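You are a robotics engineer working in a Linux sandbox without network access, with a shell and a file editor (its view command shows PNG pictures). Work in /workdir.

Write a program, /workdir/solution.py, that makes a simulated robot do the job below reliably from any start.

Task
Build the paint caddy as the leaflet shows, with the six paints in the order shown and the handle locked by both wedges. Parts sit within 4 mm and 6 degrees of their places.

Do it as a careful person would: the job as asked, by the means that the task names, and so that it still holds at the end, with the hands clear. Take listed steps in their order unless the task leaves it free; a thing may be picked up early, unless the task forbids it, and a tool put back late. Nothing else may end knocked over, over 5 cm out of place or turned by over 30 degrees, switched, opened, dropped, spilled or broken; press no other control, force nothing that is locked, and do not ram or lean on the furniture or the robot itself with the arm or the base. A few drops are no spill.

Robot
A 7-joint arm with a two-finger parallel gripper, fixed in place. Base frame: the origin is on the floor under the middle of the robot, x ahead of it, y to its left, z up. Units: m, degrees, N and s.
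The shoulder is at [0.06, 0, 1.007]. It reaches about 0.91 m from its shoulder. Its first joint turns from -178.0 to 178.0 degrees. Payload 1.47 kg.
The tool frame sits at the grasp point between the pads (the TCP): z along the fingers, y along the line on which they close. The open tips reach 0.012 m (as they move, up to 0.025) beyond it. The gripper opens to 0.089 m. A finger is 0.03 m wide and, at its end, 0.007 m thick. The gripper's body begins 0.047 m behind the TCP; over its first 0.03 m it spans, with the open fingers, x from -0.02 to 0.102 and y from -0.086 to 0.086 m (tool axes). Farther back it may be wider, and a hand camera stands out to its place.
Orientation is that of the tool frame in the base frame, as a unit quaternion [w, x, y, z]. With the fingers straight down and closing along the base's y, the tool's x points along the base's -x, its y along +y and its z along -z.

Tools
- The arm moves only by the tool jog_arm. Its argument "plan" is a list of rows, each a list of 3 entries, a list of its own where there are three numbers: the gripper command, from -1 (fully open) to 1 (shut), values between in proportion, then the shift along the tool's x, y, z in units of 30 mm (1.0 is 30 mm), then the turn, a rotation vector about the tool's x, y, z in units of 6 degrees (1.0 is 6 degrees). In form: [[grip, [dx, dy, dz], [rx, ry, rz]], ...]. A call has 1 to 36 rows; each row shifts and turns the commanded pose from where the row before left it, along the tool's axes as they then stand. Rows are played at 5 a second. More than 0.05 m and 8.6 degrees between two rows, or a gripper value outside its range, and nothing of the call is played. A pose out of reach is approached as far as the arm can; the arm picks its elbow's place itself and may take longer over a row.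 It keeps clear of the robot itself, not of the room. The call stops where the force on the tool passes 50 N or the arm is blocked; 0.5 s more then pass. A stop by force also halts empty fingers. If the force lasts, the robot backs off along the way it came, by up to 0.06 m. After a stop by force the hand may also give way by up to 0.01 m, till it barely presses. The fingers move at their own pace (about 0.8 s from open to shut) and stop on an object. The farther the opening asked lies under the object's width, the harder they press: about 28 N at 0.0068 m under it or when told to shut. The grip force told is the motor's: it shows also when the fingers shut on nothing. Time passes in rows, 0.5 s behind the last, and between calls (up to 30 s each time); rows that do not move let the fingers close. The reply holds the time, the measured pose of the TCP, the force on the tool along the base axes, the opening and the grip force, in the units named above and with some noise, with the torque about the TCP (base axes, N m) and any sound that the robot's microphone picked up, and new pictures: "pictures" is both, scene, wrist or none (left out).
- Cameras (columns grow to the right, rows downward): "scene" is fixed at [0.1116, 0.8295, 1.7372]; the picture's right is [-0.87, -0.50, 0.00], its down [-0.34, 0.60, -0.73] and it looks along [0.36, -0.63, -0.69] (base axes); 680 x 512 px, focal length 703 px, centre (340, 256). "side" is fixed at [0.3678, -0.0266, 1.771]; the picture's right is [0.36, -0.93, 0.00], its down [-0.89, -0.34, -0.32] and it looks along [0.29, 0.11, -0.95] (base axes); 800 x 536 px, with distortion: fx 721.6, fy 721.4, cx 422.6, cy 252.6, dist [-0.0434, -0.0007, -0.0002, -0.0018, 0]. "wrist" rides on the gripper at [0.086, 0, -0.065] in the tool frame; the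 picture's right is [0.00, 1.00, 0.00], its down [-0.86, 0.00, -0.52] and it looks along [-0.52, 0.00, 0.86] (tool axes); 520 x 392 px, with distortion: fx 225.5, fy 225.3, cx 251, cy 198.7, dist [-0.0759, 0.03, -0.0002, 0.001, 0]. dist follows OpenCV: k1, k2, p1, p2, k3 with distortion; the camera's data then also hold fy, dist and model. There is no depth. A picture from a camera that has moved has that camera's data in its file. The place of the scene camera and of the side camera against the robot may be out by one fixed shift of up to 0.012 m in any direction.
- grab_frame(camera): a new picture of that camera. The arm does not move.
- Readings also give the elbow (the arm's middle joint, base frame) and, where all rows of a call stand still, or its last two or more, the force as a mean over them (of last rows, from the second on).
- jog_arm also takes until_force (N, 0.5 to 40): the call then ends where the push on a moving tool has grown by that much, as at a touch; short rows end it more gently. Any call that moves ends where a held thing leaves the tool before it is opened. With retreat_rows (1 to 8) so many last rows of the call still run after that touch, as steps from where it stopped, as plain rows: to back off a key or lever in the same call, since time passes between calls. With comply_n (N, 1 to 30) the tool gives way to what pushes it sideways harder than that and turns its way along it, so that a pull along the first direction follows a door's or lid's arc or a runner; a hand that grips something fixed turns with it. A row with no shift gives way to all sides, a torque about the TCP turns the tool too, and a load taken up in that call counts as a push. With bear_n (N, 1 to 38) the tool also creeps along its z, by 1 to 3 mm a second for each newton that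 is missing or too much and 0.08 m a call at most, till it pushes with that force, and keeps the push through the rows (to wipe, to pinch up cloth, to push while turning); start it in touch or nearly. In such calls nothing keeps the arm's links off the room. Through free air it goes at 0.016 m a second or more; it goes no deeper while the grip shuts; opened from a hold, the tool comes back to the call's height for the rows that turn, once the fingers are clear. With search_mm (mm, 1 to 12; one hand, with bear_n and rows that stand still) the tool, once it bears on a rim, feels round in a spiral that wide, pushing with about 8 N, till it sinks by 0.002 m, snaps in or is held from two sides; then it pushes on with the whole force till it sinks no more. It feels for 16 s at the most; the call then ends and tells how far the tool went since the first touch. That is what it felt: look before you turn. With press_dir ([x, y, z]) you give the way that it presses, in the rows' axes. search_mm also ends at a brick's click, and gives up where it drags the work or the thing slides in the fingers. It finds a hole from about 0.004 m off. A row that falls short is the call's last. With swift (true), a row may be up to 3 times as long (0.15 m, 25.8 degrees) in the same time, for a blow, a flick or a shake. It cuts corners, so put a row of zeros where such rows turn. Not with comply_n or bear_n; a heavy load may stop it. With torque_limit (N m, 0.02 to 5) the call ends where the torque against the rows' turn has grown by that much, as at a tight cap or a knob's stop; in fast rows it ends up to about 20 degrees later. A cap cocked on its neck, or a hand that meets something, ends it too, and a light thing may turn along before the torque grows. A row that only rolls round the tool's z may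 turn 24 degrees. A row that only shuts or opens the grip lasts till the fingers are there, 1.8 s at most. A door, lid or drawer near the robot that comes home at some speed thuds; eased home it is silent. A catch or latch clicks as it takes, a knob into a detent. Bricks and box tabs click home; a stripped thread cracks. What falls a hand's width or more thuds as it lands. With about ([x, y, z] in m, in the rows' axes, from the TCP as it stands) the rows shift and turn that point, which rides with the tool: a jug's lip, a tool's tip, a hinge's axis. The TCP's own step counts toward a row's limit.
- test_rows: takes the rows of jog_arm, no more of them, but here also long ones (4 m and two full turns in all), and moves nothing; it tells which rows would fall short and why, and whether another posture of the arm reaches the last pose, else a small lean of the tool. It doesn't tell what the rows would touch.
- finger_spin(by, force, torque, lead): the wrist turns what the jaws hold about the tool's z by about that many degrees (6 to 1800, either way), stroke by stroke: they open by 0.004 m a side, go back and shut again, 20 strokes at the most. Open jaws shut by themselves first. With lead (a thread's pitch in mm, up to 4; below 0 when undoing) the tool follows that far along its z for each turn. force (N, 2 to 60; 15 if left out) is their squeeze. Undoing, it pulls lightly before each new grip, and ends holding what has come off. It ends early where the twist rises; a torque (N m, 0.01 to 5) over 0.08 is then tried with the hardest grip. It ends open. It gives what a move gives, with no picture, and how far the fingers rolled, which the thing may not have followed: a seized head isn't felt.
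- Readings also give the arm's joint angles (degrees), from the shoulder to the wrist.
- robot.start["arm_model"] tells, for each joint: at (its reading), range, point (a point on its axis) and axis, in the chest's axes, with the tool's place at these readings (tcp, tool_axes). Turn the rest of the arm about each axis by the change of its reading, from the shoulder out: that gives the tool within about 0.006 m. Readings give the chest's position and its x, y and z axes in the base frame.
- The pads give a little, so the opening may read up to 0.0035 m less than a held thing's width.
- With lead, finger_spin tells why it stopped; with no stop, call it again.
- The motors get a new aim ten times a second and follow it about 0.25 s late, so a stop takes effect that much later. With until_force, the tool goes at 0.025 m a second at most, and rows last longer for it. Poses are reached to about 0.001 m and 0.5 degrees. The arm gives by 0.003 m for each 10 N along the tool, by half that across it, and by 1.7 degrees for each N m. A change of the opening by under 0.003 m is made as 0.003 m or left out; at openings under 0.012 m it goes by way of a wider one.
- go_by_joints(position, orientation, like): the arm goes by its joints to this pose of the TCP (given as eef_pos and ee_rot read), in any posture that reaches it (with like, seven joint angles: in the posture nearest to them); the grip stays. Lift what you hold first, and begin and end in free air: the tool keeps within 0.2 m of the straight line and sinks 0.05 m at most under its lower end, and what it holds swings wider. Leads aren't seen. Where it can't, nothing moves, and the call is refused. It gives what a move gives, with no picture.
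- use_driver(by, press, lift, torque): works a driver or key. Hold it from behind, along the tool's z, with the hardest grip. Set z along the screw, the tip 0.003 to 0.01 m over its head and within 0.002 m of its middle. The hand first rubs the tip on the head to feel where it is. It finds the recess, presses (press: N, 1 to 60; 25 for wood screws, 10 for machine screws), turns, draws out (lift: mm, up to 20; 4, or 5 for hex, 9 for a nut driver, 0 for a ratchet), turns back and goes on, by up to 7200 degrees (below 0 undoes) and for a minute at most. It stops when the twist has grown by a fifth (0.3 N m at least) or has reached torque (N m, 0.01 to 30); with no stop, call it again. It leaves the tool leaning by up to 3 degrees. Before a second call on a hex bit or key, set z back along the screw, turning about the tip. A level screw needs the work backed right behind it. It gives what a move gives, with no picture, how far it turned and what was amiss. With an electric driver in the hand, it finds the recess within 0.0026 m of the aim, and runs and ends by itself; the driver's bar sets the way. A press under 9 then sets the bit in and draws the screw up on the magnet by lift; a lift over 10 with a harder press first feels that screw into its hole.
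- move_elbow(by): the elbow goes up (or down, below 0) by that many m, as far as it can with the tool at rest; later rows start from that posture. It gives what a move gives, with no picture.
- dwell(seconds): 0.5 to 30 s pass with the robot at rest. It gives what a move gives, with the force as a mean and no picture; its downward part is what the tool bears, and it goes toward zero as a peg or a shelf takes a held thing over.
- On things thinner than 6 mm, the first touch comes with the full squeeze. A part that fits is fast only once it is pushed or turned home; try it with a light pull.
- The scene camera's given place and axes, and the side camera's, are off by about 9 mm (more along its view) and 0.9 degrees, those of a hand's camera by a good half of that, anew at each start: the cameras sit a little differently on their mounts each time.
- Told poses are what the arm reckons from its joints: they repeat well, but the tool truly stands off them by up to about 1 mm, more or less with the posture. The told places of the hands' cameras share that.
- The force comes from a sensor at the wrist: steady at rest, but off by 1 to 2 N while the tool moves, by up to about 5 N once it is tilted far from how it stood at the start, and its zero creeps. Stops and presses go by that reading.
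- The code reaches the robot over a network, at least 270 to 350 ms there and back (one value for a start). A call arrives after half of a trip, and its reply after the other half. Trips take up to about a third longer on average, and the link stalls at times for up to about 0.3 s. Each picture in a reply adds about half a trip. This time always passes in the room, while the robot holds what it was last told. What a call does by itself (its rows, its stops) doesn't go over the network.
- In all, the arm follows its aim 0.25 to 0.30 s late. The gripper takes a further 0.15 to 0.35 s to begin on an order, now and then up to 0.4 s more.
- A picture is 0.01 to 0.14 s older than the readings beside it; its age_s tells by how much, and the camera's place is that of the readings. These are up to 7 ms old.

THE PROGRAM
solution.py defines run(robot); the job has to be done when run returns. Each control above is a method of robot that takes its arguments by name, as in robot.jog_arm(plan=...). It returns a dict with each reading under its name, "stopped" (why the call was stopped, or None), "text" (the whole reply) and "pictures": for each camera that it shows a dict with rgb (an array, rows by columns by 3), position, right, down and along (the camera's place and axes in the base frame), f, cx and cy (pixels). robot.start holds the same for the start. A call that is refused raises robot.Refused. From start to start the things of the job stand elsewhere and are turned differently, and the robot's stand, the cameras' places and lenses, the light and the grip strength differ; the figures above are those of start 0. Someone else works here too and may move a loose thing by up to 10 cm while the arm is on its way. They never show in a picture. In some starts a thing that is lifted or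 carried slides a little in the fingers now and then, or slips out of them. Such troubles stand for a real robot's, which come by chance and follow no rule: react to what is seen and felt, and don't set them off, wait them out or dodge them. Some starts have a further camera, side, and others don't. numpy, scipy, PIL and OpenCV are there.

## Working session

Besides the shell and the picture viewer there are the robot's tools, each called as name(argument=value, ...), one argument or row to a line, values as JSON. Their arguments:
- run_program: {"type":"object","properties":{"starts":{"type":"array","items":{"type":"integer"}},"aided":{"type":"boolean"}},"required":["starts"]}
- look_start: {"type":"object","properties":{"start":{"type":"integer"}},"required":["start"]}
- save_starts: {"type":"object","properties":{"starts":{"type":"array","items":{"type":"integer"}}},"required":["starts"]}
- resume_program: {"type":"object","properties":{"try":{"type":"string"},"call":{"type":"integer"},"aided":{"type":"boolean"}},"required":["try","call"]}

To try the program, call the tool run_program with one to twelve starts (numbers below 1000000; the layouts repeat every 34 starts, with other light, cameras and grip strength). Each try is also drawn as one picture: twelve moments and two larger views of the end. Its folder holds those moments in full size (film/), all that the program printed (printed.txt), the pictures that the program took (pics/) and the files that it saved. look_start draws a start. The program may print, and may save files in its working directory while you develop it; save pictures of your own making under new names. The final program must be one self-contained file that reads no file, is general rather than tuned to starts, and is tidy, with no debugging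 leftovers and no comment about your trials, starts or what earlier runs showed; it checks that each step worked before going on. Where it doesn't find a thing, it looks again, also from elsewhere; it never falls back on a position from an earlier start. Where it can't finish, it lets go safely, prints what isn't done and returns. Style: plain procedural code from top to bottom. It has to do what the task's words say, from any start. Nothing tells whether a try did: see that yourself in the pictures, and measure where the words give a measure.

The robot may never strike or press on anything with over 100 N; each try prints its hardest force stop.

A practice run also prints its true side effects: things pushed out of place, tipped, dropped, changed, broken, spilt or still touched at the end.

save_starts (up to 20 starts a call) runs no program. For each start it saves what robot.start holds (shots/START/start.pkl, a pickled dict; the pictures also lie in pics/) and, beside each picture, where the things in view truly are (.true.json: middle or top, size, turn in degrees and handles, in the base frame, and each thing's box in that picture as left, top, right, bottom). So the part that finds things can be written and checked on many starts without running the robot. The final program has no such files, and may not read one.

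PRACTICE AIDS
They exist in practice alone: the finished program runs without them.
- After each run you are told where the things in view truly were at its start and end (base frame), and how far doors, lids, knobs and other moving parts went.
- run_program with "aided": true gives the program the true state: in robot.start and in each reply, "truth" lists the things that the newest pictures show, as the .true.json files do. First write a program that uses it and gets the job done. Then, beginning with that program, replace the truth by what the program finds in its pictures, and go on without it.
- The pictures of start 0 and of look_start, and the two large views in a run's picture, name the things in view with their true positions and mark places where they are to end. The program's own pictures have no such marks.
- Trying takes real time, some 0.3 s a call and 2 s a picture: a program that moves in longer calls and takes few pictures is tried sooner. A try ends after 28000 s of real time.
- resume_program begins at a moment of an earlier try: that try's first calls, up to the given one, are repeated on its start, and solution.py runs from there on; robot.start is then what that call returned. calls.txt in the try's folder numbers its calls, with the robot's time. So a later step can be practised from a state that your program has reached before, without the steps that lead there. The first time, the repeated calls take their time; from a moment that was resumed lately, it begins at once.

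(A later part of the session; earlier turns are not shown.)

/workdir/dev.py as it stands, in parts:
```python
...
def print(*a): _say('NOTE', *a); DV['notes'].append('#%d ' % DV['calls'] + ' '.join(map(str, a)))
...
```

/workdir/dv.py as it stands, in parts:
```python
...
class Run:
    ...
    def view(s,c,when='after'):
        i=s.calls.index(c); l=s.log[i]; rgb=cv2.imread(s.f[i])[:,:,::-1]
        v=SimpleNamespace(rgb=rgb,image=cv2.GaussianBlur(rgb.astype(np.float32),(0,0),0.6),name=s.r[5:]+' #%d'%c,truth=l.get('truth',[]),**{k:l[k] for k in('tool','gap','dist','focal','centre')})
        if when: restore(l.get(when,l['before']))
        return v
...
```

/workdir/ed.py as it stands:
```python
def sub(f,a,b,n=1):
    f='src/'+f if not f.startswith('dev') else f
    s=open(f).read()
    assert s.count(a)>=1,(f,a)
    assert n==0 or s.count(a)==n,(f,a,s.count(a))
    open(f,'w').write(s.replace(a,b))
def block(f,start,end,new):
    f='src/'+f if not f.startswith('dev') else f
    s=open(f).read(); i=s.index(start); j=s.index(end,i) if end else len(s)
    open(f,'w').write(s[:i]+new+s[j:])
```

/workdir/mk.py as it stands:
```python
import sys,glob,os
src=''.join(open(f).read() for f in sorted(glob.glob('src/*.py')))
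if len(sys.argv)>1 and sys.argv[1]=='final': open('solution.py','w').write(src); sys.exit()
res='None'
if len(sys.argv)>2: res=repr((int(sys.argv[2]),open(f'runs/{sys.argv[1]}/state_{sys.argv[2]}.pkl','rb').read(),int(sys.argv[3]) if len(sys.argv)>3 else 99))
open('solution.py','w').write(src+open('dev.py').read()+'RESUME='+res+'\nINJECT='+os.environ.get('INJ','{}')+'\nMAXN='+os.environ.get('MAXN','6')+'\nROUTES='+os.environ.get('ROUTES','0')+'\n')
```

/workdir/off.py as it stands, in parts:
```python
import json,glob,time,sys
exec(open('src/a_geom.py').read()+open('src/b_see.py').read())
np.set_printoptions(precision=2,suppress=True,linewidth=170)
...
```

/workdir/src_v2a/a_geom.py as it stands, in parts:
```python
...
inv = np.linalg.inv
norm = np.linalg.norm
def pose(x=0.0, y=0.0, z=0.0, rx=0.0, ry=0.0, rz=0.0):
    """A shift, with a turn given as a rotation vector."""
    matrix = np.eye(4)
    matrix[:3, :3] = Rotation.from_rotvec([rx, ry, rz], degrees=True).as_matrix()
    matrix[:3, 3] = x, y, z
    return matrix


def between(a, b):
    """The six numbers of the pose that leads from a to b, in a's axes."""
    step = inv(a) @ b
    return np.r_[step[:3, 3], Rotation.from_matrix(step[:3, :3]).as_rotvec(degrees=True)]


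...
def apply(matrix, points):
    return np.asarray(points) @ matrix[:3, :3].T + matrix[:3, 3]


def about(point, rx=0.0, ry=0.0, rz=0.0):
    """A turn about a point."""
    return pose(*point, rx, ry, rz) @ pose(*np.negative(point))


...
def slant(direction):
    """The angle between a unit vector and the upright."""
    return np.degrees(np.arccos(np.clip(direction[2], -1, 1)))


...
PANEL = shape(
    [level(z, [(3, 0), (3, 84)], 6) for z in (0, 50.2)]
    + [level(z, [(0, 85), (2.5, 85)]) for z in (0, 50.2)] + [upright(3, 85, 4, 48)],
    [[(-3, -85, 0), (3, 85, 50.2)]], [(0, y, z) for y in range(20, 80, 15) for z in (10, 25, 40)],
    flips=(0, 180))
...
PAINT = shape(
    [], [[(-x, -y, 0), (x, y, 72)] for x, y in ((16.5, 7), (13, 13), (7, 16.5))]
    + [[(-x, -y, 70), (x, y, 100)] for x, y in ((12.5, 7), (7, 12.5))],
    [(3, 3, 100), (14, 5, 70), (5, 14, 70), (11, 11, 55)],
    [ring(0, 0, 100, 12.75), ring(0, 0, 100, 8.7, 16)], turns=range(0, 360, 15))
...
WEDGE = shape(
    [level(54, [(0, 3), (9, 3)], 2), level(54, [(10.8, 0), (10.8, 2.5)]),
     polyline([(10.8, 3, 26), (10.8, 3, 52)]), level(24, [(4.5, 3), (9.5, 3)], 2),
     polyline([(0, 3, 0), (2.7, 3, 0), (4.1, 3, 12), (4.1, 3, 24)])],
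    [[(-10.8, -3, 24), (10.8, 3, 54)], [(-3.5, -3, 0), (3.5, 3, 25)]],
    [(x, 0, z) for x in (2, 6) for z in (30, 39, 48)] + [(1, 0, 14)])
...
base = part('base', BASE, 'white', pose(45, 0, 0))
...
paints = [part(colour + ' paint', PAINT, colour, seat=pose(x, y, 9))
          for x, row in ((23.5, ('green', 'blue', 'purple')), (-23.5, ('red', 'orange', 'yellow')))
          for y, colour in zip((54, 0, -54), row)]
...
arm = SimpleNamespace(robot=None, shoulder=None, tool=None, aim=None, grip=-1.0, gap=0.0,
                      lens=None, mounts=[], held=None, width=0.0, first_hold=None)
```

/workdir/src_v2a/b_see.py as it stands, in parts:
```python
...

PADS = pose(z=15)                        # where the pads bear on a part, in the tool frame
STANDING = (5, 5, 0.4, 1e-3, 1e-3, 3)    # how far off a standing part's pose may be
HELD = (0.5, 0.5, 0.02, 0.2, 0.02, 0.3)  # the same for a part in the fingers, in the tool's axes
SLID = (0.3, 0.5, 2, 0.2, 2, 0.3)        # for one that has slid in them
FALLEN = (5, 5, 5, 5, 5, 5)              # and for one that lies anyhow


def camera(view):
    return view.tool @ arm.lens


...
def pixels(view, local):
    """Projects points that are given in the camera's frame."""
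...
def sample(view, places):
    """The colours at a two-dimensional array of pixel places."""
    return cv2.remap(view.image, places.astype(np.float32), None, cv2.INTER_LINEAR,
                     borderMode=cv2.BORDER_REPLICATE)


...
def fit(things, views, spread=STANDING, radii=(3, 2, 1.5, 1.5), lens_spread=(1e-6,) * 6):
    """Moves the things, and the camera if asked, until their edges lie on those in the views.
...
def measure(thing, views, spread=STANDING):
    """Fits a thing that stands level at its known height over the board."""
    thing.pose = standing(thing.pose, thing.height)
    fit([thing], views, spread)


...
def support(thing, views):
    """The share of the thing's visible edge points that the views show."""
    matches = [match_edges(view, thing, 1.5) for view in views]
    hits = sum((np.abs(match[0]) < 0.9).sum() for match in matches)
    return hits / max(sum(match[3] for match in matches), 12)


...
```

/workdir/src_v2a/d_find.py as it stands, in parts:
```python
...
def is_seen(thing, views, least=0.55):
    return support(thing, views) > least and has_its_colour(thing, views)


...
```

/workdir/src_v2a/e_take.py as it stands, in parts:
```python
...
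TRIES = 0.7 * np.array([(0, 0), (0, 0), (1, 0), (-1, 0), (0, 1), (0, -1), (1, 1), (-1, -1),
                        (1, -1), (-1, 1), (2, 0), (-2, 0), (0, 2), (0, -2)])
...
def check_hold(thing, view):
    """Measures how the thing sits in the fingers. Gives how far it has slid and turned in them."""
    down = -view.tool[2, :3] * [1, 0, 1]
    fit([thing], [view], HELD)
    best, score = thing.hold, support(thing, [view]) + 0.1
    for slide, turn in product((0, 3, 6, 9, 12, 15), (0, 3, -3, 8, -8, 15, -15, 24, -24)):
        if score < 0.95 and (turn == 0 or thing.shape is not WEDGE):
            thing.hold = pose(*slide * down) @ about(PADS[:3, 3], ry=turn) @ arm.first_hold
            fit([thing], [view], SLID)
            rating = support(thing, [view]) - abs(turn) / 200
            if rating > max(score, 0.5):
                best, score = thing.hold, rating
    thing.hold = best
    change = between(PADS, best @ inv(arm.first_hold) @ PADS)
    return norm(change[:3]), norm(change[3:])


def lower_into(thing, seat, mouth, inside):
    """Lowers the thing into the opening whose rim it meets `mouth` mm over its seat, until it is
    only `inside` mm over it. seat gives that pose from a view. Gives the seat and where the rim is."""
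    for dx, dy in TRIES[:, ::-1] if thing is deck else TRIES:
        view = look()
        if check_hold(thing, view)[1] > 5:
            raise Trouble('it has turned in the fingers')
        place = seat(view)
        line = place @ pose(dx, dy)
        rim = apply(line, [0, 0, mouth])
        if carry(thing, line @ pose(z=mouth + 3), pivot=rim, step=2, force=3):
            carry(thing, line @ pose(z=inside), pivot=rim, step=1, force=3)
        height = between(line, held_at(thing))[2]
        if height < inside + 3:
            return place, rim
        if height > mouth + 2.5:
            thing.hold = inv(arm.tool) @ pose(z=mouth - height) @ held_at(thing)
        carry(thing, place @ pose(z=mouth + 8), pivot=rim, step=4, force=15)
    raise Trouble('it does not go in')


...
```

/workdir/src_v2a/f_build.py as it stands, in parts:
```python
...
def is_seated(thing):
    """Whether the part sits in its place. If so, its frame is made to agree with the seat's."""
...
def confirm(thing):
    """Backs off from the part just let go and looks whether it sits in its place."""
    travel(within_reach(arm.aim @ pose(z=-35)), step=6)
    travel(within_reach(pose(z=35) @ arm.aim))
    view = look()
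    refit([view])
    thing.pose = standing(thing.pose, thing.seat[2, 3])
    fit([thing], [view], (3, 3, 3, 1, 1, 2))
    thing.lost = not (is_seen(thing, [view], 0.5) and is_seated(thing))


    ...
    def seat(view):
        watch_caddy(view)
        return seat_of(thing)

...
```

View /workdir/pics/a.png

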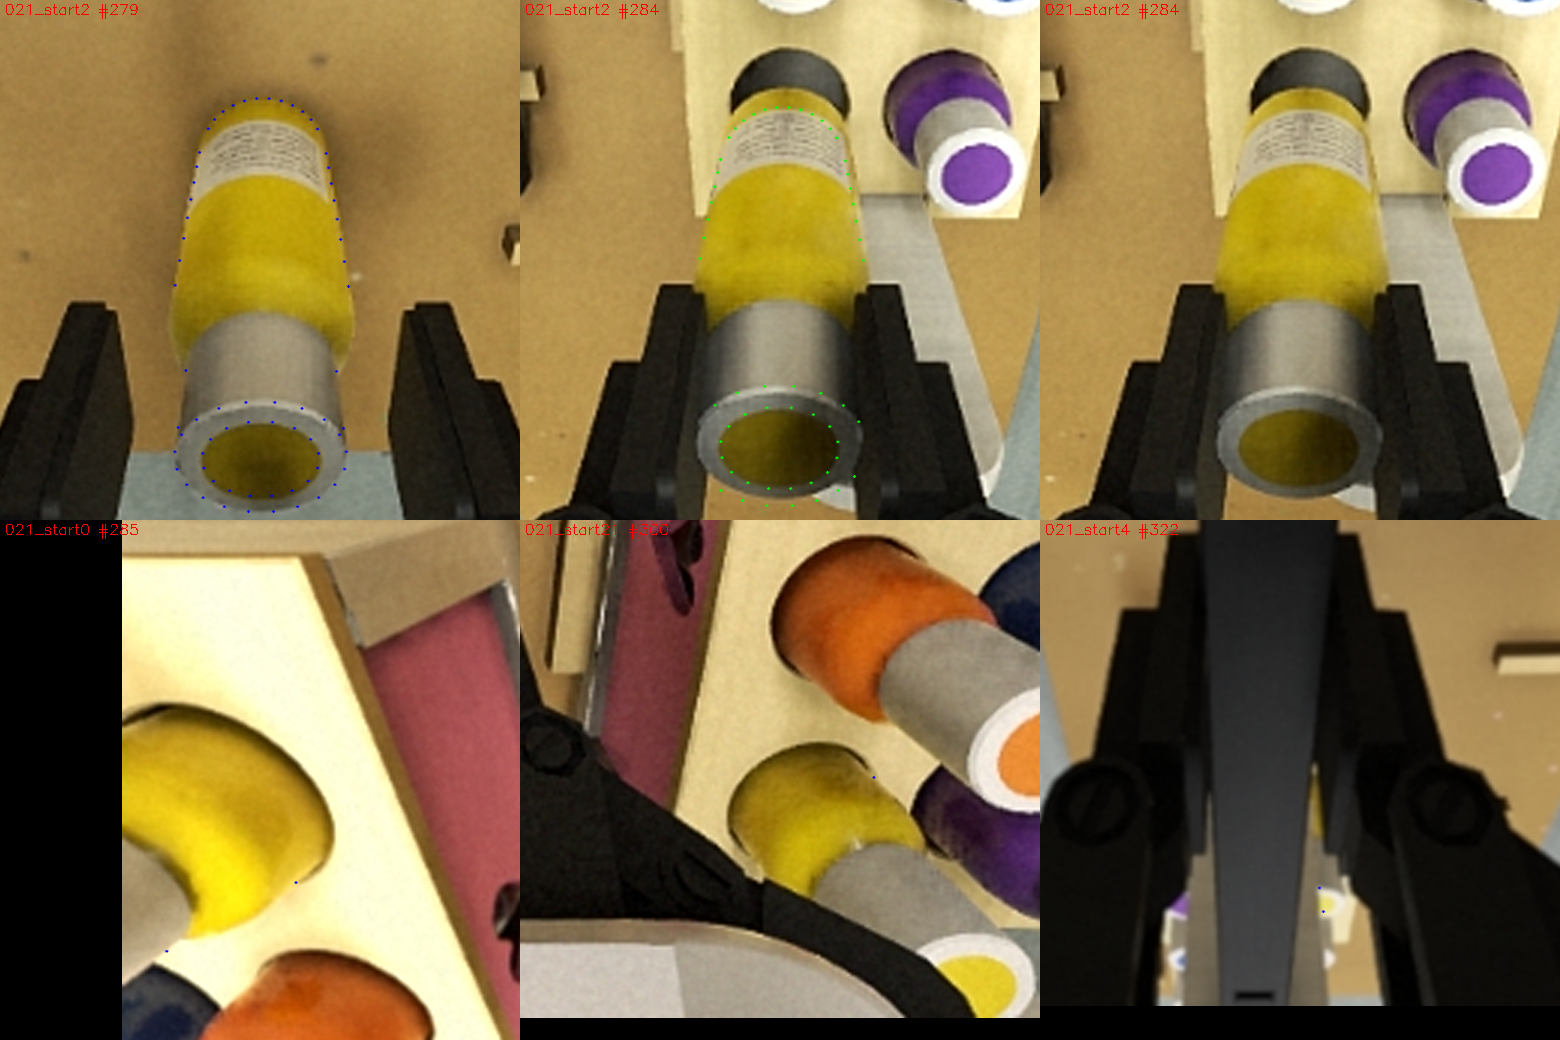

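```bash
cd /workdir && cat > t8.py <<'E'
from dv import *
for r,c,k in (('021_start2',279,5),('021_start0',0,0),('021_start21',0,1),('021_start4',0,3)):
    R=Run(r); t=paints[k]
    if not c:
        for c in R.calls:
            v=R.view(c)
            if t.hold is None and not t.done and norm(between(v.tool,t.pose@pose(z=104))[:3])<3 and v.gap>40: break
    v=R.view(c); eye=apply(inv(t.pose),camera(v)[:3,3]); d=eye[:2]/norm(eye[:2]); z=np.arange(-6,60,0.5)
    P=np.c_[17*d[0]+0*z,17*d[1]+0*z,z]; col=sample(v,pixels(v,apply(inv(camera(v))@t.pose,P))[None])[0]
    g=norm(col[2:]-col[:-2],axis=1); print(r,c,[(z[i+1],int(g[i])) for i in range(1,len(g)-1) if g[i]>=g[i-1] and g[i]>g[i+1] and g[i]>9])
E
python t8.py
```

```text
021_start2 279 [(np.float64(3.5), 10), (np.float64(16.0), 28), (np.float64(18.0), 10), (np.float64(38.0), 11), (np.float64(39.0), 22), (np.float64(43.0), 43)]Traceback (most recent call last):
  File "/workdir/t8.py", line 7, in <module>
    if t.hold is None and not t.done and norm(between(v.tool,t.pose@pose(z=104))[:3])<3 and v.gap>40: break
                                                             ~~~~~~^~~~~~~~~~~~
ValueError: matmul: Input operand 0 does not have enough dimensions (has 0, gufunc core with signature (n?,k),(k,m?)->(n?,m?) requires 1)
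```

```bash
cd /workdir && sed -i 's/for c in R.calls:/for c in R.calls[12:]:/' t8.py && python t8.py | sed 's/np.float64//g'
```

```text
021_start2 279 [((3.5), 10), ((16.0), 28), ((18.0), 10), ((38.0), 11), ((39.0), 22), ((43.0), 43)]
021_start0 141 [((1.5), 11), ((15.0), 30), ((17.0), 24), ((22.0), 18), ((25.0), 12), ((35.0), 29), ((42.5), 40), ((44.0), 42)]
021_start21 182 [((2.5), 20)]
021_start4 244 [((15.0), 22), ((24.5), 16), ((35.0), 20), ((42.5), 31)]
```

```bash
cd /workdir && cat > /tmp/e.py <<'E'
from ed import *
block('e_take.py',"    for slide, turn in product((0, 3, 6","    thing.hold = best",'''    turns = (0,) if thing.shape is WEDGE else (0, 3, -3, 8, -8, 15, -15, 24, -24)
    for turn, slide in product(turns, (0, 3, 6, 9, 12, 15)):
        doubt = abs(turn) / 200 + (0.2 if turn and thing.shape is PAINT else 0)
        if score + doubt < 0.95:
            thing.hold = pose(*slide * down) @ about(PADS[:3, 3], ry=turn) @ arm.first_hold
            fit([thing], [view], TURNED if turn else SLID)
            rating = support(thing, [view]) - doubt
            if rating > max(score, 0.5):
                best, score = thing.hold, rating
''')
block('b_see.py',"PADS = pose","\n\ndef camera",'''PADS = pose(z=15)    # where the pads bear on a part, in the tool frame

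# How far off the six numbers of a part's pose may be. For a held part they are in the tool's axes.
STANDING = (5, 5, 0.4, 1e-3, 1e-3, 3)
FALLEN = (5, 5, 5, 5, 5, 5)
HELD = (0.5, 0.5, 0.02, 0.2, 0.02, 0.3)
SLID = (0.3, 0.5, 2, 0.2, 0.02, 0.3)
TURNED = (0.3, 0.5, 2, 0.2, 2, 0.3)
''')
sub('e_take.py',"    for dx, dy in TRIES[:, ::-1] if thing is deck else TRIES:","    for dx, dy in TRIES if thing.shape is PANEL else -TRIES[:, ::-1] * np.sign(thing.seat[1, 3] + 1):")
sub('f_build.py','''    thing.lost = not (is_seen(thing, [view], 0.5) and is_seated(thing))
''','''    sunk = abs(between(base.pose @ thing.seat, thing.pose)[2]) < 3.5
    thing.lost = not (is_seen(thing, [view], 0.5) and sunk and slant(thing.pose[:3, 2]) < 4)
    thing.height = thing.seat[2, 3]
    if not thing.lost:
        measure(thing, [view])
''')
E
PYTHONPATH=. python /tmp/e.py && python mk.py
```

```text
(no output)
```

run_program(
  starts=[7,9,11,13,16,18,31,19,20,22,23,24],
  aided=true,
)

```text
start 7: the program ran to its end; ended at 1184 s after 438 calls; force stops 0; side effects: none; picture: runs/022_start7/film.png
truly, at the start (base frame, m): caddy side middle [0.597, 0.215, 0.774], turned -90.0 degrees; caddy side middle [0.652, 0.215, 0.774], turned -90.0 degrees; caddy divider middle [0.707, 0.215, 0.774], turned -90.0 degrees; bottle deck middle [0.675, -0.295, 0.762], turned -90.0 degrees; sealed red paint middle [0.562, -0.365, 0.799], turned -82.0 degrees; sealed orange paint middle [0.492, -0.225, 0.799], turned -104.0 degrees; sealed yellow paint middle [0.562, -0.295, 0.799], turned -70.0 degrees; sealed green paint middle [0.492, -0.365, 0.799], turned -95.0 degrees; sealed blue paint middle [0.562, -0.225, 0.799], turned -78.0 degrees; sealed purple paint middle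 [0.492, -0.295, 0.799], turned -108.0 degrees; caddy handle middle [0.502, -0.04, 0.765], turned -90.0 degrees; handle wedge middle [0.507, 0.175, 0.778], turned -90.0 degrees; handle wedge middle [0.507, 0.25, 0.778], turned -90.0 degrees
truly, at the end (base frame, m): caddy side middle [0.596, -0.04, 0.783], turned -90.0 degrees; caddy side middle [0.69, -0.04, 0.783], turned 90.0 degrees; caddy divider middle [0.643, -0.04, 0.783], turned -90.0 degrees; bottle deck middle [0.643, -0.04, 0.812], turned -90.0 degrees; sealed red paint middle [0.62, 0.015, 0.808], turned -82.0 degrees; sealed orange paint middle [0.62, -0.04, 0.808], turned -102.0 degrees; sealed yellow paint middle [0.621, -0.094, 0.808], turned -70.0 degrees; sealed green paint middle [0.667, 0.015, 0.808], turned -95.0 degrees; sealed blue paint middle [0.668, -0.04, 0.808], turned -78.0 degrees; sealed purple paint middle [0.666, -0.094, 0.808], turned -108.0 degrees; caddy handle middle [0.643, -0.039, 0.905], turned -90.0 degrees; handle wedge middle [0.642, -0.139, 0.914], turned -90.0 degrees; handle wedge middle [0.642, 0.06, 0.914], turned -90.0 degrees; caddy base middle [0.643, -0.04, 0.836], turned -90.0 degrees; paint caddy work board middle [0.597, -0.04, 0.757], turned -90.0 degrees; paint caddy leaflet middle [0.938, -0.159, 0.873], turned -103.0 degrees
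#57 back side: it slipped out of the fingers; #438 The caddy is built.
left: []

start 9: the program ran to its end; ended at 1130 s after 432 calls; force stops 0; side effects: none; picture: runs/022_start9/film.png
truly, at the start (base frame, m): caddy side middle [0.647, 0.265, 0.774], turned -90.0 degrees; caddy side middle [0.702, 0.265, 0.774], turned -90.0 degrees; caddy divider middle [0.757, 0.265, 0.774], turned -90.0 degrees; bottle deck middle [0.725, -0.245, 0.762], turned -90.0 degrees; sealed red paint middle [0.612, -0.315, 0.799], turned -82.0 degrees; sealed orange paint middle [0.542, -0.175, 0.799], turned -104.0 degrees; sealed yellow paint middle [0.612, -0.245, 0.799], turned -70.0 degrees; sealed green paint middle [0.542, -0.315, 0.799], turned -95.0 degrees; sealed blue paint middle [0.612, -0.175, 0.799], turned -78.0 degrees; sealed purple paint middle [0.542, -0.245, 0.799], turned -108.0 degrees; caddy handle middle [0.552, 0.01, 0.765], turned -90.0 degrees; handle wedge middle [0.557, 0.225, 0.778], turned -90.0 degrees; handle wedge middle [0.557, 0.3, 0.778], turned -90.0 degrees
truly, at the end (base frame, m): caddy side middle [0.645, 0.011, 0.783], turned -91.0 degrees; caddy side middle [0.739, 0.009, 0.783], turned -91.0 degrees; caddy divider middle [0.692, 0.011, 0.783], turned -91.0 degrees; bottle deck middle [0.692, 0.011, 0.812], turned -91.0 degrees; sealed red paint middle [0.669, 0.064, 0.808], turned -89.0 degrees; sealed orange paint middle [0.669, 0.011, 0.808], turned -105.0 degrees; sealed yellow paint middle [0.668, -0.042, 0.808], turned -71.0 degrees; sealed green paint middle [0.716, 0.065, 0.808], turned -96.0 degrees; sealed blue paint middle [0.716, 0.01, 0.808], turned -79.0 degrees; sealed purple paint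 middle [0.715, -0.043, 0.808], turned -109.0 degrees; caddy handle middle [0.692, 0.01, 0.905], turned -91.0 degrees; handle wedge middle [0.689, -0.089, 0.914], turned -90.0 degrees; handle wedge middle [0.693, 0.109, 0.914], turned -91.0 degrees; caddy base middle [0.692, 0.01, 0.836], turned -91.0 degrees; paint caddy work board middle [0.647, 0.01, 0.757], turned -90.0 degrees; paint caddy leaflet middle [0.935, -0.045, 0.873], turned -94.0 degrees
#223 red paint: it slipped out of the fingers; #388 right wedge: it slipped out of the fingers; #432 The caddy is built.
left: []

start 11: the program ran to its end; ended at 941 s after 372 calls; force stops 0; side effects: none; picture: runs/022_start11/film.png
truly, at the start (base frame, m): caddy side middle [0.547, 0.365, 0.774], turned -90.0 degrees; caddy side middle [0.602, 0.365, 0.774], turned -90.0 degrees; caddy divider middle [0.657, 0.365, 0.774], turned -90.0 degrees; bottle deck middle [0.625, -0.145, 0.762], turned -90.0 degrees; sealed red paint middle [0.512, -0.215, 0.799], turned -82.0 degrees; sealed orange paint middle [0.442, -0.075, 0.799], turned -104.0 degrees; sealed yellow paint middle [0.512, -0.145, 0.799], turned -70.0 degrees; sealed green paint middle [0.442, -0.215, 0.799], turned -95.0 degrees; sealed blue paint middle [0.512, -0.075, 0.799], turned -78.0 degrees; sealed purple paint middle [0.442, -0.145, 0.799], turned -108.0 degrees; caddy handle middle [0.452, 0.11, 0.765], turned -90.0 degrees; handle wedge middle [0.457, 0.325, 0.778], turned -90.0 degrees; handle wedge middle [0.457, 0.4, 0.778], turned -90.0 degrees; caddy base middle [0.592, 0.11, 0.836], turned -90.0 degrees; paint caddy work board middle [0.547, 0.11, 0.757], turned -90.0 degrees
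truly, at the end (base frame, m): caddy side middle [0.546, 0.111, 0.783], turned -90.0 degrees; caddy side middle [0.64, 0.11, 0.783], turned -90.0 degrees; caddy divider middle [0.593, 0.111, 0.783], turned -90.0 degrees; bottle deck middle [0.594, 0.11, 0.812], turned -90.0 degrees; sealed red paint middle [0.57, 0.163, 0.808], turned -82.0 degrees; sealed orange paint middle [0.57, 0.109, 0.808], turned -102.0 degrees; sealed yellow paint middle [0.571, 0.056, 0.808], turned -69.0 degrees; sealed green paint middle [0.616, 0.164, 0.808], turned -95.0 degrees; sealed blue paint middle [0.617, 0.111, 0.808], turned -78.0 degrees; sealed purple paint middle [0.618, 0.056, 0.808], turned -108.0 degrees; caddy handle middle [0.593, 0.11, 0.905], turned -90.0 degrees; handle wedge middle [0.592, 0.011, 0.914], turned -90.0 degrees; handle wedge middle [0.592, 0.21, 0.914], turned -90.0 degrees; caddy base middle [0.593, 0.111, 0.836], turned -90.0 degrees; paint caddy work board middle [0.547, 0.11, 0.757], turned -90.0 degrees; paint caddy leaflet middle [0.893, 0.125, 0.873], turned -72.0 degrees
#372 The caddy is built.
left: []

start 13: the program ran to its end; ended at 328 s after 130 calls; force stops 0; side effects: caddy divider is still touched; picture: runs/022_start13/film.png
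truly, at the start (base frame, m): caddy side middle [0.597, 0.365, 0.774], turned -90.0 degrees; caddy side middle [0.652, 0.365, 0.774], turned -90.0 degrees; caddy divider middle [0.707, 0.365, 0.774], turned -90.0 degrees; bottle deck middle [0.675, -0.145, 0.762], turned -90.0 degrees; sealed red paint middle [0.562, -0.215, 0.799], turned -82.0 degrees; sealed orange paint middle [0.492, -0.075, 0.799], turned -104.0 degrees; sealed yellow paint middle [0.562, -0.145, 0.799], turned -70.0 degrees; sealed green paint middle [0.492, -0.215, 0.799], turned -95.0 degrees; sealed blue paint middle [0.562, -0.075, 0.799], turned -78.0 degrees; sealed purple paint middle [0.492, -0.145, 0.799], turned -108.0 degrees; caddy handle middle [0.502, 0.11, 0.765], turned -90.0 degrees; handle wedge middle [0.507, 0.325, 0.778], turned -90.0 degrees; handle wedge middle [0.507, 0.4, 0.778], turned -90.0 degrees; caddy base middle [0.642, 0.11, 0.836], turned -90.0 degrees; paint caddy work board middle [0.597, 0.11, 0.757], turned -90.0 degrees
truly, at the end (base frame, m): caddy side middle [0.589, 0.125, 0.793], turned -99.0 degrees; caddy side middle [0.681, 0.11, 0.786], turned -99.0 degrees; caddy divider middle [0.571, 0.119, 0.857], turned -93.0 degrees; bottle deck middle [0.675, -0.145, 0.762], turned -90.0 degrees; sealed red paint middle [0.562, -0.215, 0.799], turned -82.0 degrees; sealed orange paint middle [0.492, -0.075, 0.799], turned -104.0 degrees; sealed yellow paint middle [0.562, -0.145, 0.799], turned -70.0 degrees; sealed green paint middle [0.492, -0.215, 0.799], turned -95.0 degrees; sealed blue paint middle [0.562, -0.075, 0.799], turned -78.0 degrees; sealed purple paint middle [0.492, -0.145, 0.799], turned -108.0 degrees; caddy handle middle [0.502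, 0.11, 0.765], turned -90.0 degrees; handle wedge middle [0.507, 0.325, 0.778], turned -90.0 degrees; handle wedge middle [0.507, 0.4, 0.778], turned -90.0 degrees; caddy base middle [0.638, 0.116, 0.842], turned -99.0 degrees; paint caddy work board middle [0.597, 0.11, 0.757], turned -90.0 degrees; paint caddy leaflet middle [0.919, -0.011, 0.873], turned -96.0 degrees
#112 divider: it has turned in the fingers; #115 divider: it met something on its way; #118 divider: it met something on its way; #121 divider: it met something on its way; #124 divider: it met something on its way; #127 divider: it met something on its way; #130 divider: it met something on its way
left: ['divider', 'deck', 'green paint', 'blue paint', 'purple paint', 'red paint', 'orange paint', 'yellow paint', 'handle', 'left wedge', 'right wedge']

start 16: the program ran to its end; ended at 112 s after 46 calls; force stops 0; side effects: none; picture: runs/022_start16/film.png
truly, at the start (base frame, m): caddy side middle [0.647, 0.315, 0.774], turned -90.0 degrees; caddy side middle [0.702, 0.315, 0.774], turned -90.0 degrees; caddy divider middle [0.757, 0.315, 0.774], turned -90.0 degrees; bottle deck middle [0.725, -0.195, 0.762], turned -90.0 degrees; sealed red paint middle [0.612, -0.265, 0.799], turned -82.0 degrees; sealed orange paint middle [0.542, -0.125, 0.799], turned -104.0 degrees; sealed yellow paint middle [0.612, -0.195, 0.799], turned -70.0 degrees; sealed green paint middle [0.542, -0.265, 0.799], turned -95.0 degrees; sealed blue paint middle [0.612, -0.125, 0.799], turned -78.0 degrees; sealed purple paint middle [0.542, -0.195, 0.799], turned -108.0 degrees; caddy handle middle [0.552, 0.06, 0.765], turned -90.0 degrees; handle wedge middle [0.557, 0.275, 0.778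], turned -90.0 degrees; handle wedge middle [0.557, 0.35, 0.778], turned -90.0 degrees; paint caddy work board middle [0.647, 0.06, 0.757], turned -90.0 degrees; caddy base middle [0.692, 0.06, 0.836], turned -90.0 degrees
truly, at the end (base frame, m): caddy side middle [0.607, 0.292, 0.752], turned -90.0 degrees; caddy side middle [0.702, 0.315, 0.774], turned -90.0 degrees; caddy divider middle [0.757, 0.315, 0.774], turned -90.0 degrees; bottle deck middle [0.725, -0.195, 0.762], turned -90.0 degrees; sealed red paint middle [0.612, -0.265, 0.799], turned -82.0 degrees; sealed orange paint middle [0.542, -0.125, 0.799], turned -104.0 degrees; sealed yellow paint middle [0.612, -0.195, 0.799], turned -70.0 degrees; sealed green paint middle [0.542, -0.265, 0.799], turned -95.0 degrees; sealed blue paint middle [0.612, -0.125, 0.799], turned -78.0 degrees; sealed purple paint middle [0.542, -0.195, 0.799], turned -108.0 degrees; caddy handle middle [0.552, 0.06, 0.765], turned -90.0 degrees; handle wedge middle [0.557, 0.275, 0.778], turned -90.0 degrees; handle wedge middle [0.557, 0.35, 0.778], turned -90.0 degrees; caddy base middle [0.692, 0.06, 0.836], turned -90.0 degrees; paint caddy work board middle [0.647, 0.06, 0.757], turned -90.0 degrees
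#31 front side: it slipped out of the fingers; #46 front side: there is no way to stand it up; #46 front side: there is no way to stand it up; #46 front side: there is no way to stand it up; #46 front side: there is no way to stand it up; #46 front side: there is no way to stand it up; #46 front side: there is no way to stand it up
left: ['front side', 'back side', 'divider', 'deck', 'green paint', 'blue paint', 'purple paint', 'red paint', 'orange paint', 'yellow paint', 'handle', 'left wedge', 'right wedge']

start 18: the program ran to its end; ended at 961 s after 365 calls; force stops 0; side effects: none; picture: runs/022_start18/film.png
truly, at the start (base frame, m): caddy side middle [0.597, 0.265, 0.774], turned -90.0 degrees; caddy side middle [0.652, 0.265, 0.774], turned -90.0 degrees; caddy divider middle [0.707, 0.265, 0.774], turned -90.0 degrees; bottle deck middle [0.675, -0.245, 0.762], turned -90.0 degrees; sealed red paint middle [0.562, -0.315, 0.799], turned -82.0 degrees; sealed orange paint middle [0.492, -0.175, 0.799], turned -104.0 degrees; sealed yellow paint middle [0.562, -0.245, 0.799], turned -70.0 degrees; sealed green paint middle [0.492, -0.315, 0.799], turned -95.0 degrees; sealed blue paint middle [0.562, -0.175, 0.799], turned -78.0 degrees; sealed purple paint middle [0.492, -0.245, 0.799], turned -108.0 degrees; caddy handle middle [0.502, 0.01, 0.765], turned -90.0 degrees; handle wedge middle [0.507, 0.225, 0.778], turned -90.0 degrees; handle wedge middle [0.507, 0.3, 0.778], turned -90.0 degrees
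truly, at the end (base frame, m): caddy side middle [0.595, 0.01, 0.783], turned -91.0 degrees; caddy side middle [0.689, 0.01, 0.783], turned -90.0 degrees; caddy divider middle [0.642, 0.01, 0.783], turned -90.0 degrees; bottle deck middle [0.643, 0.011, 0.812], turned -90.0 degrees; sealed red paint middle [0.62, 0.065, 0.808], turned -81.0 degrees; sealed orange paint middle [0.62, 0.011, 0.808], turned -104.0 degrees; sealed yellow paint middle [0.62, -0.043, 0.808], turned -70.0 degrees; sealed green paint middle [0.667, 0.064, 0.808], turned -96.0 degrees; sealed blue paint middle [0.667, 0.011, 0.808], turned -78.0 degrees; sealed purple paint middle [0.666, -0.043, 0.808], turned -109.0 degrees; caddy handle middle [0.642, 0.01, 0.905], turned -91.0 degrees; handle wedge middle [0.641, -0.09, 0.914], turned -91.0 degrees; handle wedge middle [0.643, 0.109, 0.914], turned -91.0 degrees; caddy base middle [0.642, 0.01, 0.836], turned -90.0 degrees; paint caddy work board middle [0.597, 0.01, 0.757], turned -90.0 degrees; paint caddy leaflet middle [0.952, -0.083, 0.873], turned -80.0 degrees
#365 The caddy is built.
left: []

start 31: the program ran to its end; ended at 2098 s after 830 calls; force stops 0; side effects: caddy wedge2 is still touched; picture: runs/022_start31/film.png
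truly, at the start (base frame, m): caddy side middle [0.547, 0.415, 0.774], turned -90.0 degrees; caddy side middle [0.602, 0.415, 0.774], turned -90.0 degrees; caddy divider middle [0.657, 0.415, 0.774], turned -90.0 degrees; bottle deck middle [0.625, -0.095, 0.762], turned -90.0 degrees; sealed red paint middle [0.512, -0.165, 0.799], turned -82.0 degrees; sealed orange paint middle [0.442, -0.025, 0.799], turned -104.0 degrees; sealed yellow paint middle [0.512, -0.095, 0.799], turned -70.0 degrees; sealed green paint middle [0.442, -0.165, 0.799], turned -95.0 degrees; sealed blue paint middle [0.512, -0.025, 0.799], turned -78.0 degrees; sealed purple paint middle [0.442, -0.095, 0.799], turned -108.0 degrees; caddy handle middle [0.452, 0.16, 0.765], turned -90.0 degrees; handle wedge middle [0.457, 0.375, 0.778], turned -90.0 degrees; handle wedge middle [0.457, 0.45, 0.778], turned -90.0 degrees; caddy base middle [0.592, 0.16, 0.836], turned -90.0 degrees; paint caddy work board middle [0.547, 0.16, 0.757], turned -90.0 degrees
truly, at the end (base frame, m): caddy side middle [0.546, 0.16, 0.783], turned -90.0 degrees; caddy side middle [0.64, 0.161, 0.783], turned -90.0 degrees; caddy divider middle [0.593, 0.161, 0.783], turned -90.0 degrees; bottle deck middle [0.593, 0.16, 0.812], turned -90.0 degrees; sealed red paint middle [0.569, 0.214, 0.808], turned -82.0 degrees; sealed orange paint middle [0.568, 0.16, 0.808], turned -104.0 degrees; sealed yellow paint middle [0.57, 0.106, 0.808], turned -70.0 degrees; sealed green paint middle [0.616, 0.215, 0.808], turned -95.0 degrees; sealed blue paint middle [0.617, 0.161, 0.808], turned -84.0 degrees; sealed purple paint middle [0.617, 0.107, 0.808], turned -108.0 degrees; caddy handle middle [0.593, 0.168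, 0.905], turned -90.0 degrees; handle wedge middle [0.457, 0.375, 0.778], turned -90.0 degrees; handle wedge middle [0.591, 0.26, 0.958], turned -90.0 degrees; caddy base middle [0.593, 0.161, 0.836], turned -90.0 degrees; paint caddy work board middle [0.547, 0.16, 0.757], turned -90.0 degrees; paint caddy leaflet middle [0.902, 0.227, 0.873], turned -110.0 degrees
#155 blue paint: it slipped out of the fingers; #383 left wedge: the handle has slid in its windows; #498 left wedge: it does not go in; #581 left wedge: it does not go in; #664 left wedge: it does not go in; #751 left wedge: it does not go in; #830 left wedge: it does not go in
left: ['left wedge', 'right wedge']

start 19: the program ran to its end; ended at 433 s after 166 calls; force stops 0; side effects: none; picture: runs/022_start19/film.png
truly, at the start (base frame, m): caddy side middle [0.647, 0.315, 0.774], turned -90.0 degrees; caddy side middle [0.702, 0.315, 0.774], turned -90.0 degrees; caddy divider middle [0.757, 0.315, 0.774], turned -90.0 degrees; bottle deck middle [0.725, -0.195, 0.762], turned -90.0 degrees; sealed red paint middle [0.612, -0.265, 0.799], turned -82.0 degrees; sealed orange paint middle [0.542, -0.125, 0.799], turned -104.0 degrees; sealed yellow paint middle [0.612, -0.195, 0.799], turned -70.0 degrees; sealed green paint middle [0.542, -0.265, 0.799], turned -95.0 degrees; sealed blue paint middle [0.612, -0.125, 0.799], turned -78.0 degrees; sealed purple paint middle [0.542, -0.195, 0.799], turned -108.0 degrees; caddy handle middle [0.552, 0.06, 0.765], turned -90.0 degrees; handle wedge middle [0.557, 0.275, 0.778], turned -90.0 degrees; handle wedge middle [0.557, 0.35, 0.778], turned -90.0 degrees
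truly, at the end (base frame, m): caddy side middle [0.645, 0.059, 0.783], turned -90.0 degrees; caddy side middle [0.739, 0.059, 0.783], turned 90.0 degrees; caddy divider middle [0.693, 0.059, 0.783], turned -90.0 degrees; bottle deck middle [0.692, 0.059, 0.812], turned -90.0 degrees; sealed red paint middle [0.612, -0.265, 0.799], turned -82.0 degrees; sealed orange paint middle [0.542, -0.125, 0.799], turned -104.0 degrees; sealed yellow paint middle [0.612, -0.195, 0.799], turned -70.0 degrees; sealed green paint middle [0.542, -0.265, 0.799], turned -95.0 degrees; sealed blue paint middle [0.612, -0.125, 0.799], turned -78.0 degrees; sealed purple paint middle [0.542, -0.195, 0.799], turned -108.0 degrees; caddy handle middle [0.552, 0.06, 0.765], turned -90.0 degrees; handle wedge middle [0.557, 0.275, 0.778], turned -90.0 degrees; handle wedge middle [0.557, 0.35, 0.778], turned -90.0 degrees; caddy base middle [0.692, 0.06, 0.836], turned -90.0 degrees; paint caddy work board middle [0.647, 0.06, 0.757], turned -90.0 degrees; paint caddy leaflet middle [0.931, 0.098, 0.873], turned -87.0 degrees
#61 back side: it slipped out of the fingers; #166 deck: there is no way to stand it up; #166 deck: there is no way to stand it up; #166 deck: there is no way to stand it up; #166 deck: there is no way to stand it up; #166 deck: there is no way to stand it up; #166 deck: there is no way to stand it up
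left: ['deck', 'green paint', 'blue paint', 'purple paint', 'red paint', 'orange paint', 'yellow paint', 'handle', 'left wedge', 'right wedge']

start 20: the program ran to its end; ended at 1188 s after 457 calls; force stops 0; side effects: none; picture: runs/022_start20/film.png
truly, at the start (base frame, m): caddy side middle [0.647, 0.265, 0.774], turned -90.0 degrees; caddy side middle [0.702, 0.265, 0.774], turned -90.0 degrees; caddy divider middle [0.757, 0.265, 0.774], turned -90.0 degrees; bottle deck middle [0.725, -0.245, 0.762], turned -90.0 degrees; sealed red paint middle [0.612, -0.315, 0.799], turned -82.0 degrees; sealed orange paint middle [0.542, -0.175, 0.799], turned -104.0 degrees; sealed yellow paint middle [0.612, -0.245, 0.799], turned -70.0 degrees; sealed green paint middle [0.542, -0.315, 0.799], turned -95.0 degrees; sealed blue paint middle [0.612, -0.175, 0.799], turned -78.0 degrees; sealed purple paint middle [0.542, -0.245, 0.799], turned -108.0 degrees; caddy handle middle [0.552, 0.01, 0.765], turned -90.0 degrees; handle wedge middle [0.557, 0.225, 0.778], turned -90.0 degrees; handle wedge middle [0.557, 0.3, 0.778], turned -90.0 degrees; paint caddy work board middle [0.647, 0.01, 0.757], turned -90.0 degrees; caddy base middle [0.692, 0.01, 0.836], turned -90.0 degrees
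truly, at the end (base frame, m): caddy side middle [0.645, 0.009, 0.783], turned -90.0 degrees; caddy side middle [0.739, 0.01, 0.783], turned -89.0 degrees; caddy divider middle [0.692, 0.01, 0.783], turned -90.0 degrees; bottle deck middle [0.692, 0.009, 0.812], turned -89.0 degrees; sealed red paint middle [0.668, 0.063, 0.808], turned -81.0 degrees; sealed orange paint middle [0.668, 0.008, 0.808], turned -98.0 degrees; sealed yellow paint middle [0.669, -0.045, 0.808], turned -66.0 degrees; sealed green paint middle [0.714, 0.064, 0.808], turned -80.0 degrees; sealed blue paint middle [0.715, 0.01, 0.808], turned -77.0 degrees; sealed purple paint middle [0.717, -0.044, 0.808], turned -107.0 degrees; caddy handle middle [0.691, 0.009, 0.905], turned -90.0 degrees; handle wedge middle [0.691, -0.091, 0.914], turned -90.0 degrees; handle wedge middle [0.69, 0.108, 0.914], turned -90.0 degrees; caddy base middle [0.692, 0.01, 0.836], turned -90.0 degrees; paint caddy work board middle [0.647, 0.01, 0.757], turned -90.0 degrees; paint caddy leaflet middle [0.997, -0.09, 0.873], turned -97.0 degrees
#415 right wedge: it slipped out of the fingers; #457 The caddy is built.
left: []

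start 22: the program ran to its end; ended at 1291 s after 499 calls; force stops 0; side effects: none; picture: runs/022_start22/film.png
truly, at the start (base frame, m): caddy side middle [0.597, 0.265, 0.774], turned -90.0 degrees; caddy side middle [0.652, 0.265, 0.774], turned -90.0 degrees; caddy divider middle [0.707, 0.265, 0.774], turned -90.0 degrees; bottle deck middle [0.675, -0.245, 0.762], turned -90.0 degrees; sealed red paint middle [0.562, -0.315, 0.799], turned -82.0 degrees; sealed orange paint middle [0.492, -0.175, 0.799], turned -104.0 degrees; sealed yellow paint middle [0.562, -0.245, 0.799], turned -70.0 degrees; sealed green paint middle [0.492, -0.315, 0.799], turned -95.0 degrees; sealed blue paint middle [0.562, -0.175, 0.799], turned -78.0 degrees; sealed purple paint middle [0.492, -0.245, 0.799], turned -108.0 degrees; caddy handle middle [0.502, 0.01, 0.765], turned -90.0 degrees; handle wedge middle [0.507, 0.225, 0.778], turned -90.0 degrees; handle wedge middle [0.507, 0.3, 0.778], turned -90.0 degrees; caddy base middle [0.642, 0.01, 0.836], turned -90.0 degrees; paint caddy work board middle [0.597, 0.01, 0.757], turned -90.0 degrees
truly, at the end (base frame, m): caddy side middle [0.595, 0.011, 0.783], turned -90.0 degrees; caddy side middle [0.689, 0.011, 0.783], turned -90.0 degrees; caddy divider middle [0.642, 0.012, 0.783], turned -90.0 degrees; bottle deck middle [0.641, 0.012, 0.812], turned -90.0 degrees; sealed red paint middle [0.619, 0.067, 0.808], turned -82.0 degrees; sealed orange paint middle [0.618, 0.012, 0.808], turned -101.0 degrees; sealed yellow paint middle [0.617, -0.042, 0.808], turned -66.0 degrees; sealed green paint middle [0.664, 0.065, 0.808], turned -99.0 degrees; sealed blue paint middle [0.665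, 0.012, 0.808], turned -78.0 degrees; sealed purple paint middle [0.665, -0.041, 0.808], turned -115.0 degrees; caddy handle middle [0.642, 0.011, 0.905], turned -90.0 degrees; handle wedge middle [0.641, -0.088, 0.914], turned -90.0 degrees; handle wedge middle [0.642, 0.111, 0.914], turned -91.0 degrees; caddy base middle [0.642, 0.011, 0.836], turned -90.0 degrees; paint caddy work board middle [0.597, 0.01, 0.757], turned -90.0 degrees; paint caddy leaflet middle [0.944, 0.032, 0.873], turned -70.0 degrees
#176 divider: it does not go in; #456 right wedge: it slipped out of the fingers; #499 The caddy is built.
left: []

start 23: the program ran to its end; ended at 1020 s after 392 calls; force stops 0; side effects: none; picture: runs/022_start23/film.png
truly, at the start (base frame, m): caddy side middle [0.647, 0.315, 0.774], turned -90.0 degrees; caddy side middle [0.702, 0.315, 0.774], turned -90.0 degrees; caddy divider middle [0.757, 0.315, 0.774], turned -90.0 degrees; bottle deck middle [0.725, -0.195, 0.762], turned -90.0 degrees; sealed red paint middle [0.612, -0.265, 0.799], turned -82.0 degrees; sealed orange paint middle [0.542, -0.125, 0.799], turned -104.0 degrees; sealed yellow paint middle [0.612, -0.195, 0.799], turned -70.0 degrees; sealed green paint middle [0.542, -0.265, 0.799], turned -95.0 degrees; sealed blue paint middle [0.612, -0.125, 0.799], turned -78.0 degrees; sealed purple paint middle [0.542, -0.195, 0.799], turned -108.0 degrees; caddy handle middle [0.552, 0.06, 0.765], turned -90.0 degrees; handle wedge middle [0.557, 0.275, 0.778], turned -90.0 degrees; handle wedge middle [0.557, 0.35, 0.778], turned -90.0 degrees
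truly, at the end (base frame, m): caddy side middle [0.644, 0.061, 0.783], turned -90.0 degrees; caddy side middle [0.738, 0.06, 0.783], turned -90.0 degrees; caddy divider middle [0.692, 0.061, 0.783], turned -90.0 degrees; bottle deck middle [0.691, 0.061, 0.812], turned -90.0 degrees; sealed red paint middle [0.669, 0.114, 0.808], turned -82.0 degrees; sealed orange paint middle [0.669, 0.061, 0.808], turned -103.0 degrees; sealed yellow paint middle [0.669, 0.007, 0.808], turned -70.0 degrees; sealed green paint middle [0.714, 0.115, 0.808], turned -97.0 degrees; sealed blue paint middle [0.715, 0.06, 0.808], turned -78.0 degrees; sealed purple paint middle [0.716, 0.007, 0.808], turned -108.0 degrees; caddy handle middle [0.691, 0.06, 0.905], turned -90.0 degrees; handle wedge middle [0.691, -0.039, 0.914], turned -90.0 degrees; handle wedge middle [0.69, 0.159, 0.914], turned -90.0 degrees; caddy base middle [0.691, 0.061, 0.836], turned -90.0 degrees; paint caddy work board middle [0.647, 0.06, 0.757], turned -90.0 degrees; paint caddy leaflet middle [1.007, 0.081, 0.873], turned -104.0 degrees
#392 The caddy is built.
left: []

start 24: the program ran to its end; ended at 1121 s after 435 calls; force stops 0; side effects: none; picture: runs/022_start24/film.png
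truly, at the start (base frame, m): caddy side middle [0.547, 0.315, 0.774], turned -90.0 degrees; caddy side middle [0.602, 0.315, 0.774], turned -90.0 degrees; caddy divider middle [0.657, 0.315, 0.774], turned -90.0 degrees; bottle deck middle [0.625, -0.195, 0.762], turned -90.0 degrees; sealed red paint middle [0.512, -0.265, 0.799], turned -82.0 degrees; sealed orange paint middle [0.442, -0.125, 0.799], turned -104.0 degrees; sealed yellow paint middle [0.512, -0.195, 0.799], turned -70.0 degrees; sealed green paint middle [0.442, -0.265, 0.799], turned -95.0 degrees; sealed blue paint middle [0.512, -0.125, 0.799], turned -78.0 degrees; sealed purple paint middle [0.442, -0.195, 0.799], turned -108.0 degrees; caddy handle middle [0.452, 0.06, 0.765], turned -90.0 degrees; handle wedge middle [0.457, 0.275, 0.778], turned -90.0 degrees; handle wedge middle [0.457, 0.35, 0.778], turned -90.0 degrees; caddy base middle [0.592, 0.06, 0.836], turned -90.0 degrees; paint caddy work board middle [0.547, 0.06, 0.757], turned -90.0 degrees
truly, at the end (base frame, m): caddy side middle [0.544, 0.06, 0.783], turned -90.0 degrees; caddy side middle [0.639, 0.061, 0.783], turned -90.0 degrees; caddy divider middle [0.591, 0.061, 0.783], turned -90.0 degrees; bottle deck middle [0.591, 0.061, 0.812], turned -90.0 degrees; sealed red paint middle [0.568, 0.114, 0.808], turned -81.0 degrees; sealed orange paint middle [0.568, 0.062, 0.808], turned -104.0 degrees; sealed yellow paint middle [0.567, 0.007, 0.808], turned -70.0 degrees; sealed green paint middle [0.613, 0.114, 0.808], turned -96.0 degrees; sealed blue paint middle [0.616, 0.06, 0.808], turned -81.0 degrees; sealed purple paint middle [0.615, 0.007, 0.808], turned -108.0 degrees; caddy handle middle [0.592,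 0.061, 0.905], turned -90.0 degrees; handle wedge middle [0.591, -0.038, 0.914], turned -90.0 degrees; handle wedge middle [0.591, 0.16, 0.914], turned -90.0 degrees; caddy base middle [0.592, 0.061, 0.836], turned -90.0 degrees; paint caddy work board middle [0.547, 0.06, 0.757], turned -90.0 degrees; paint caddy leaflet middle [0.853, 0.105, 0.873], turned -89.0 degrees
#354 left wedge: the handle has slid in its windows; #435 The caddy is built.
left: []
```

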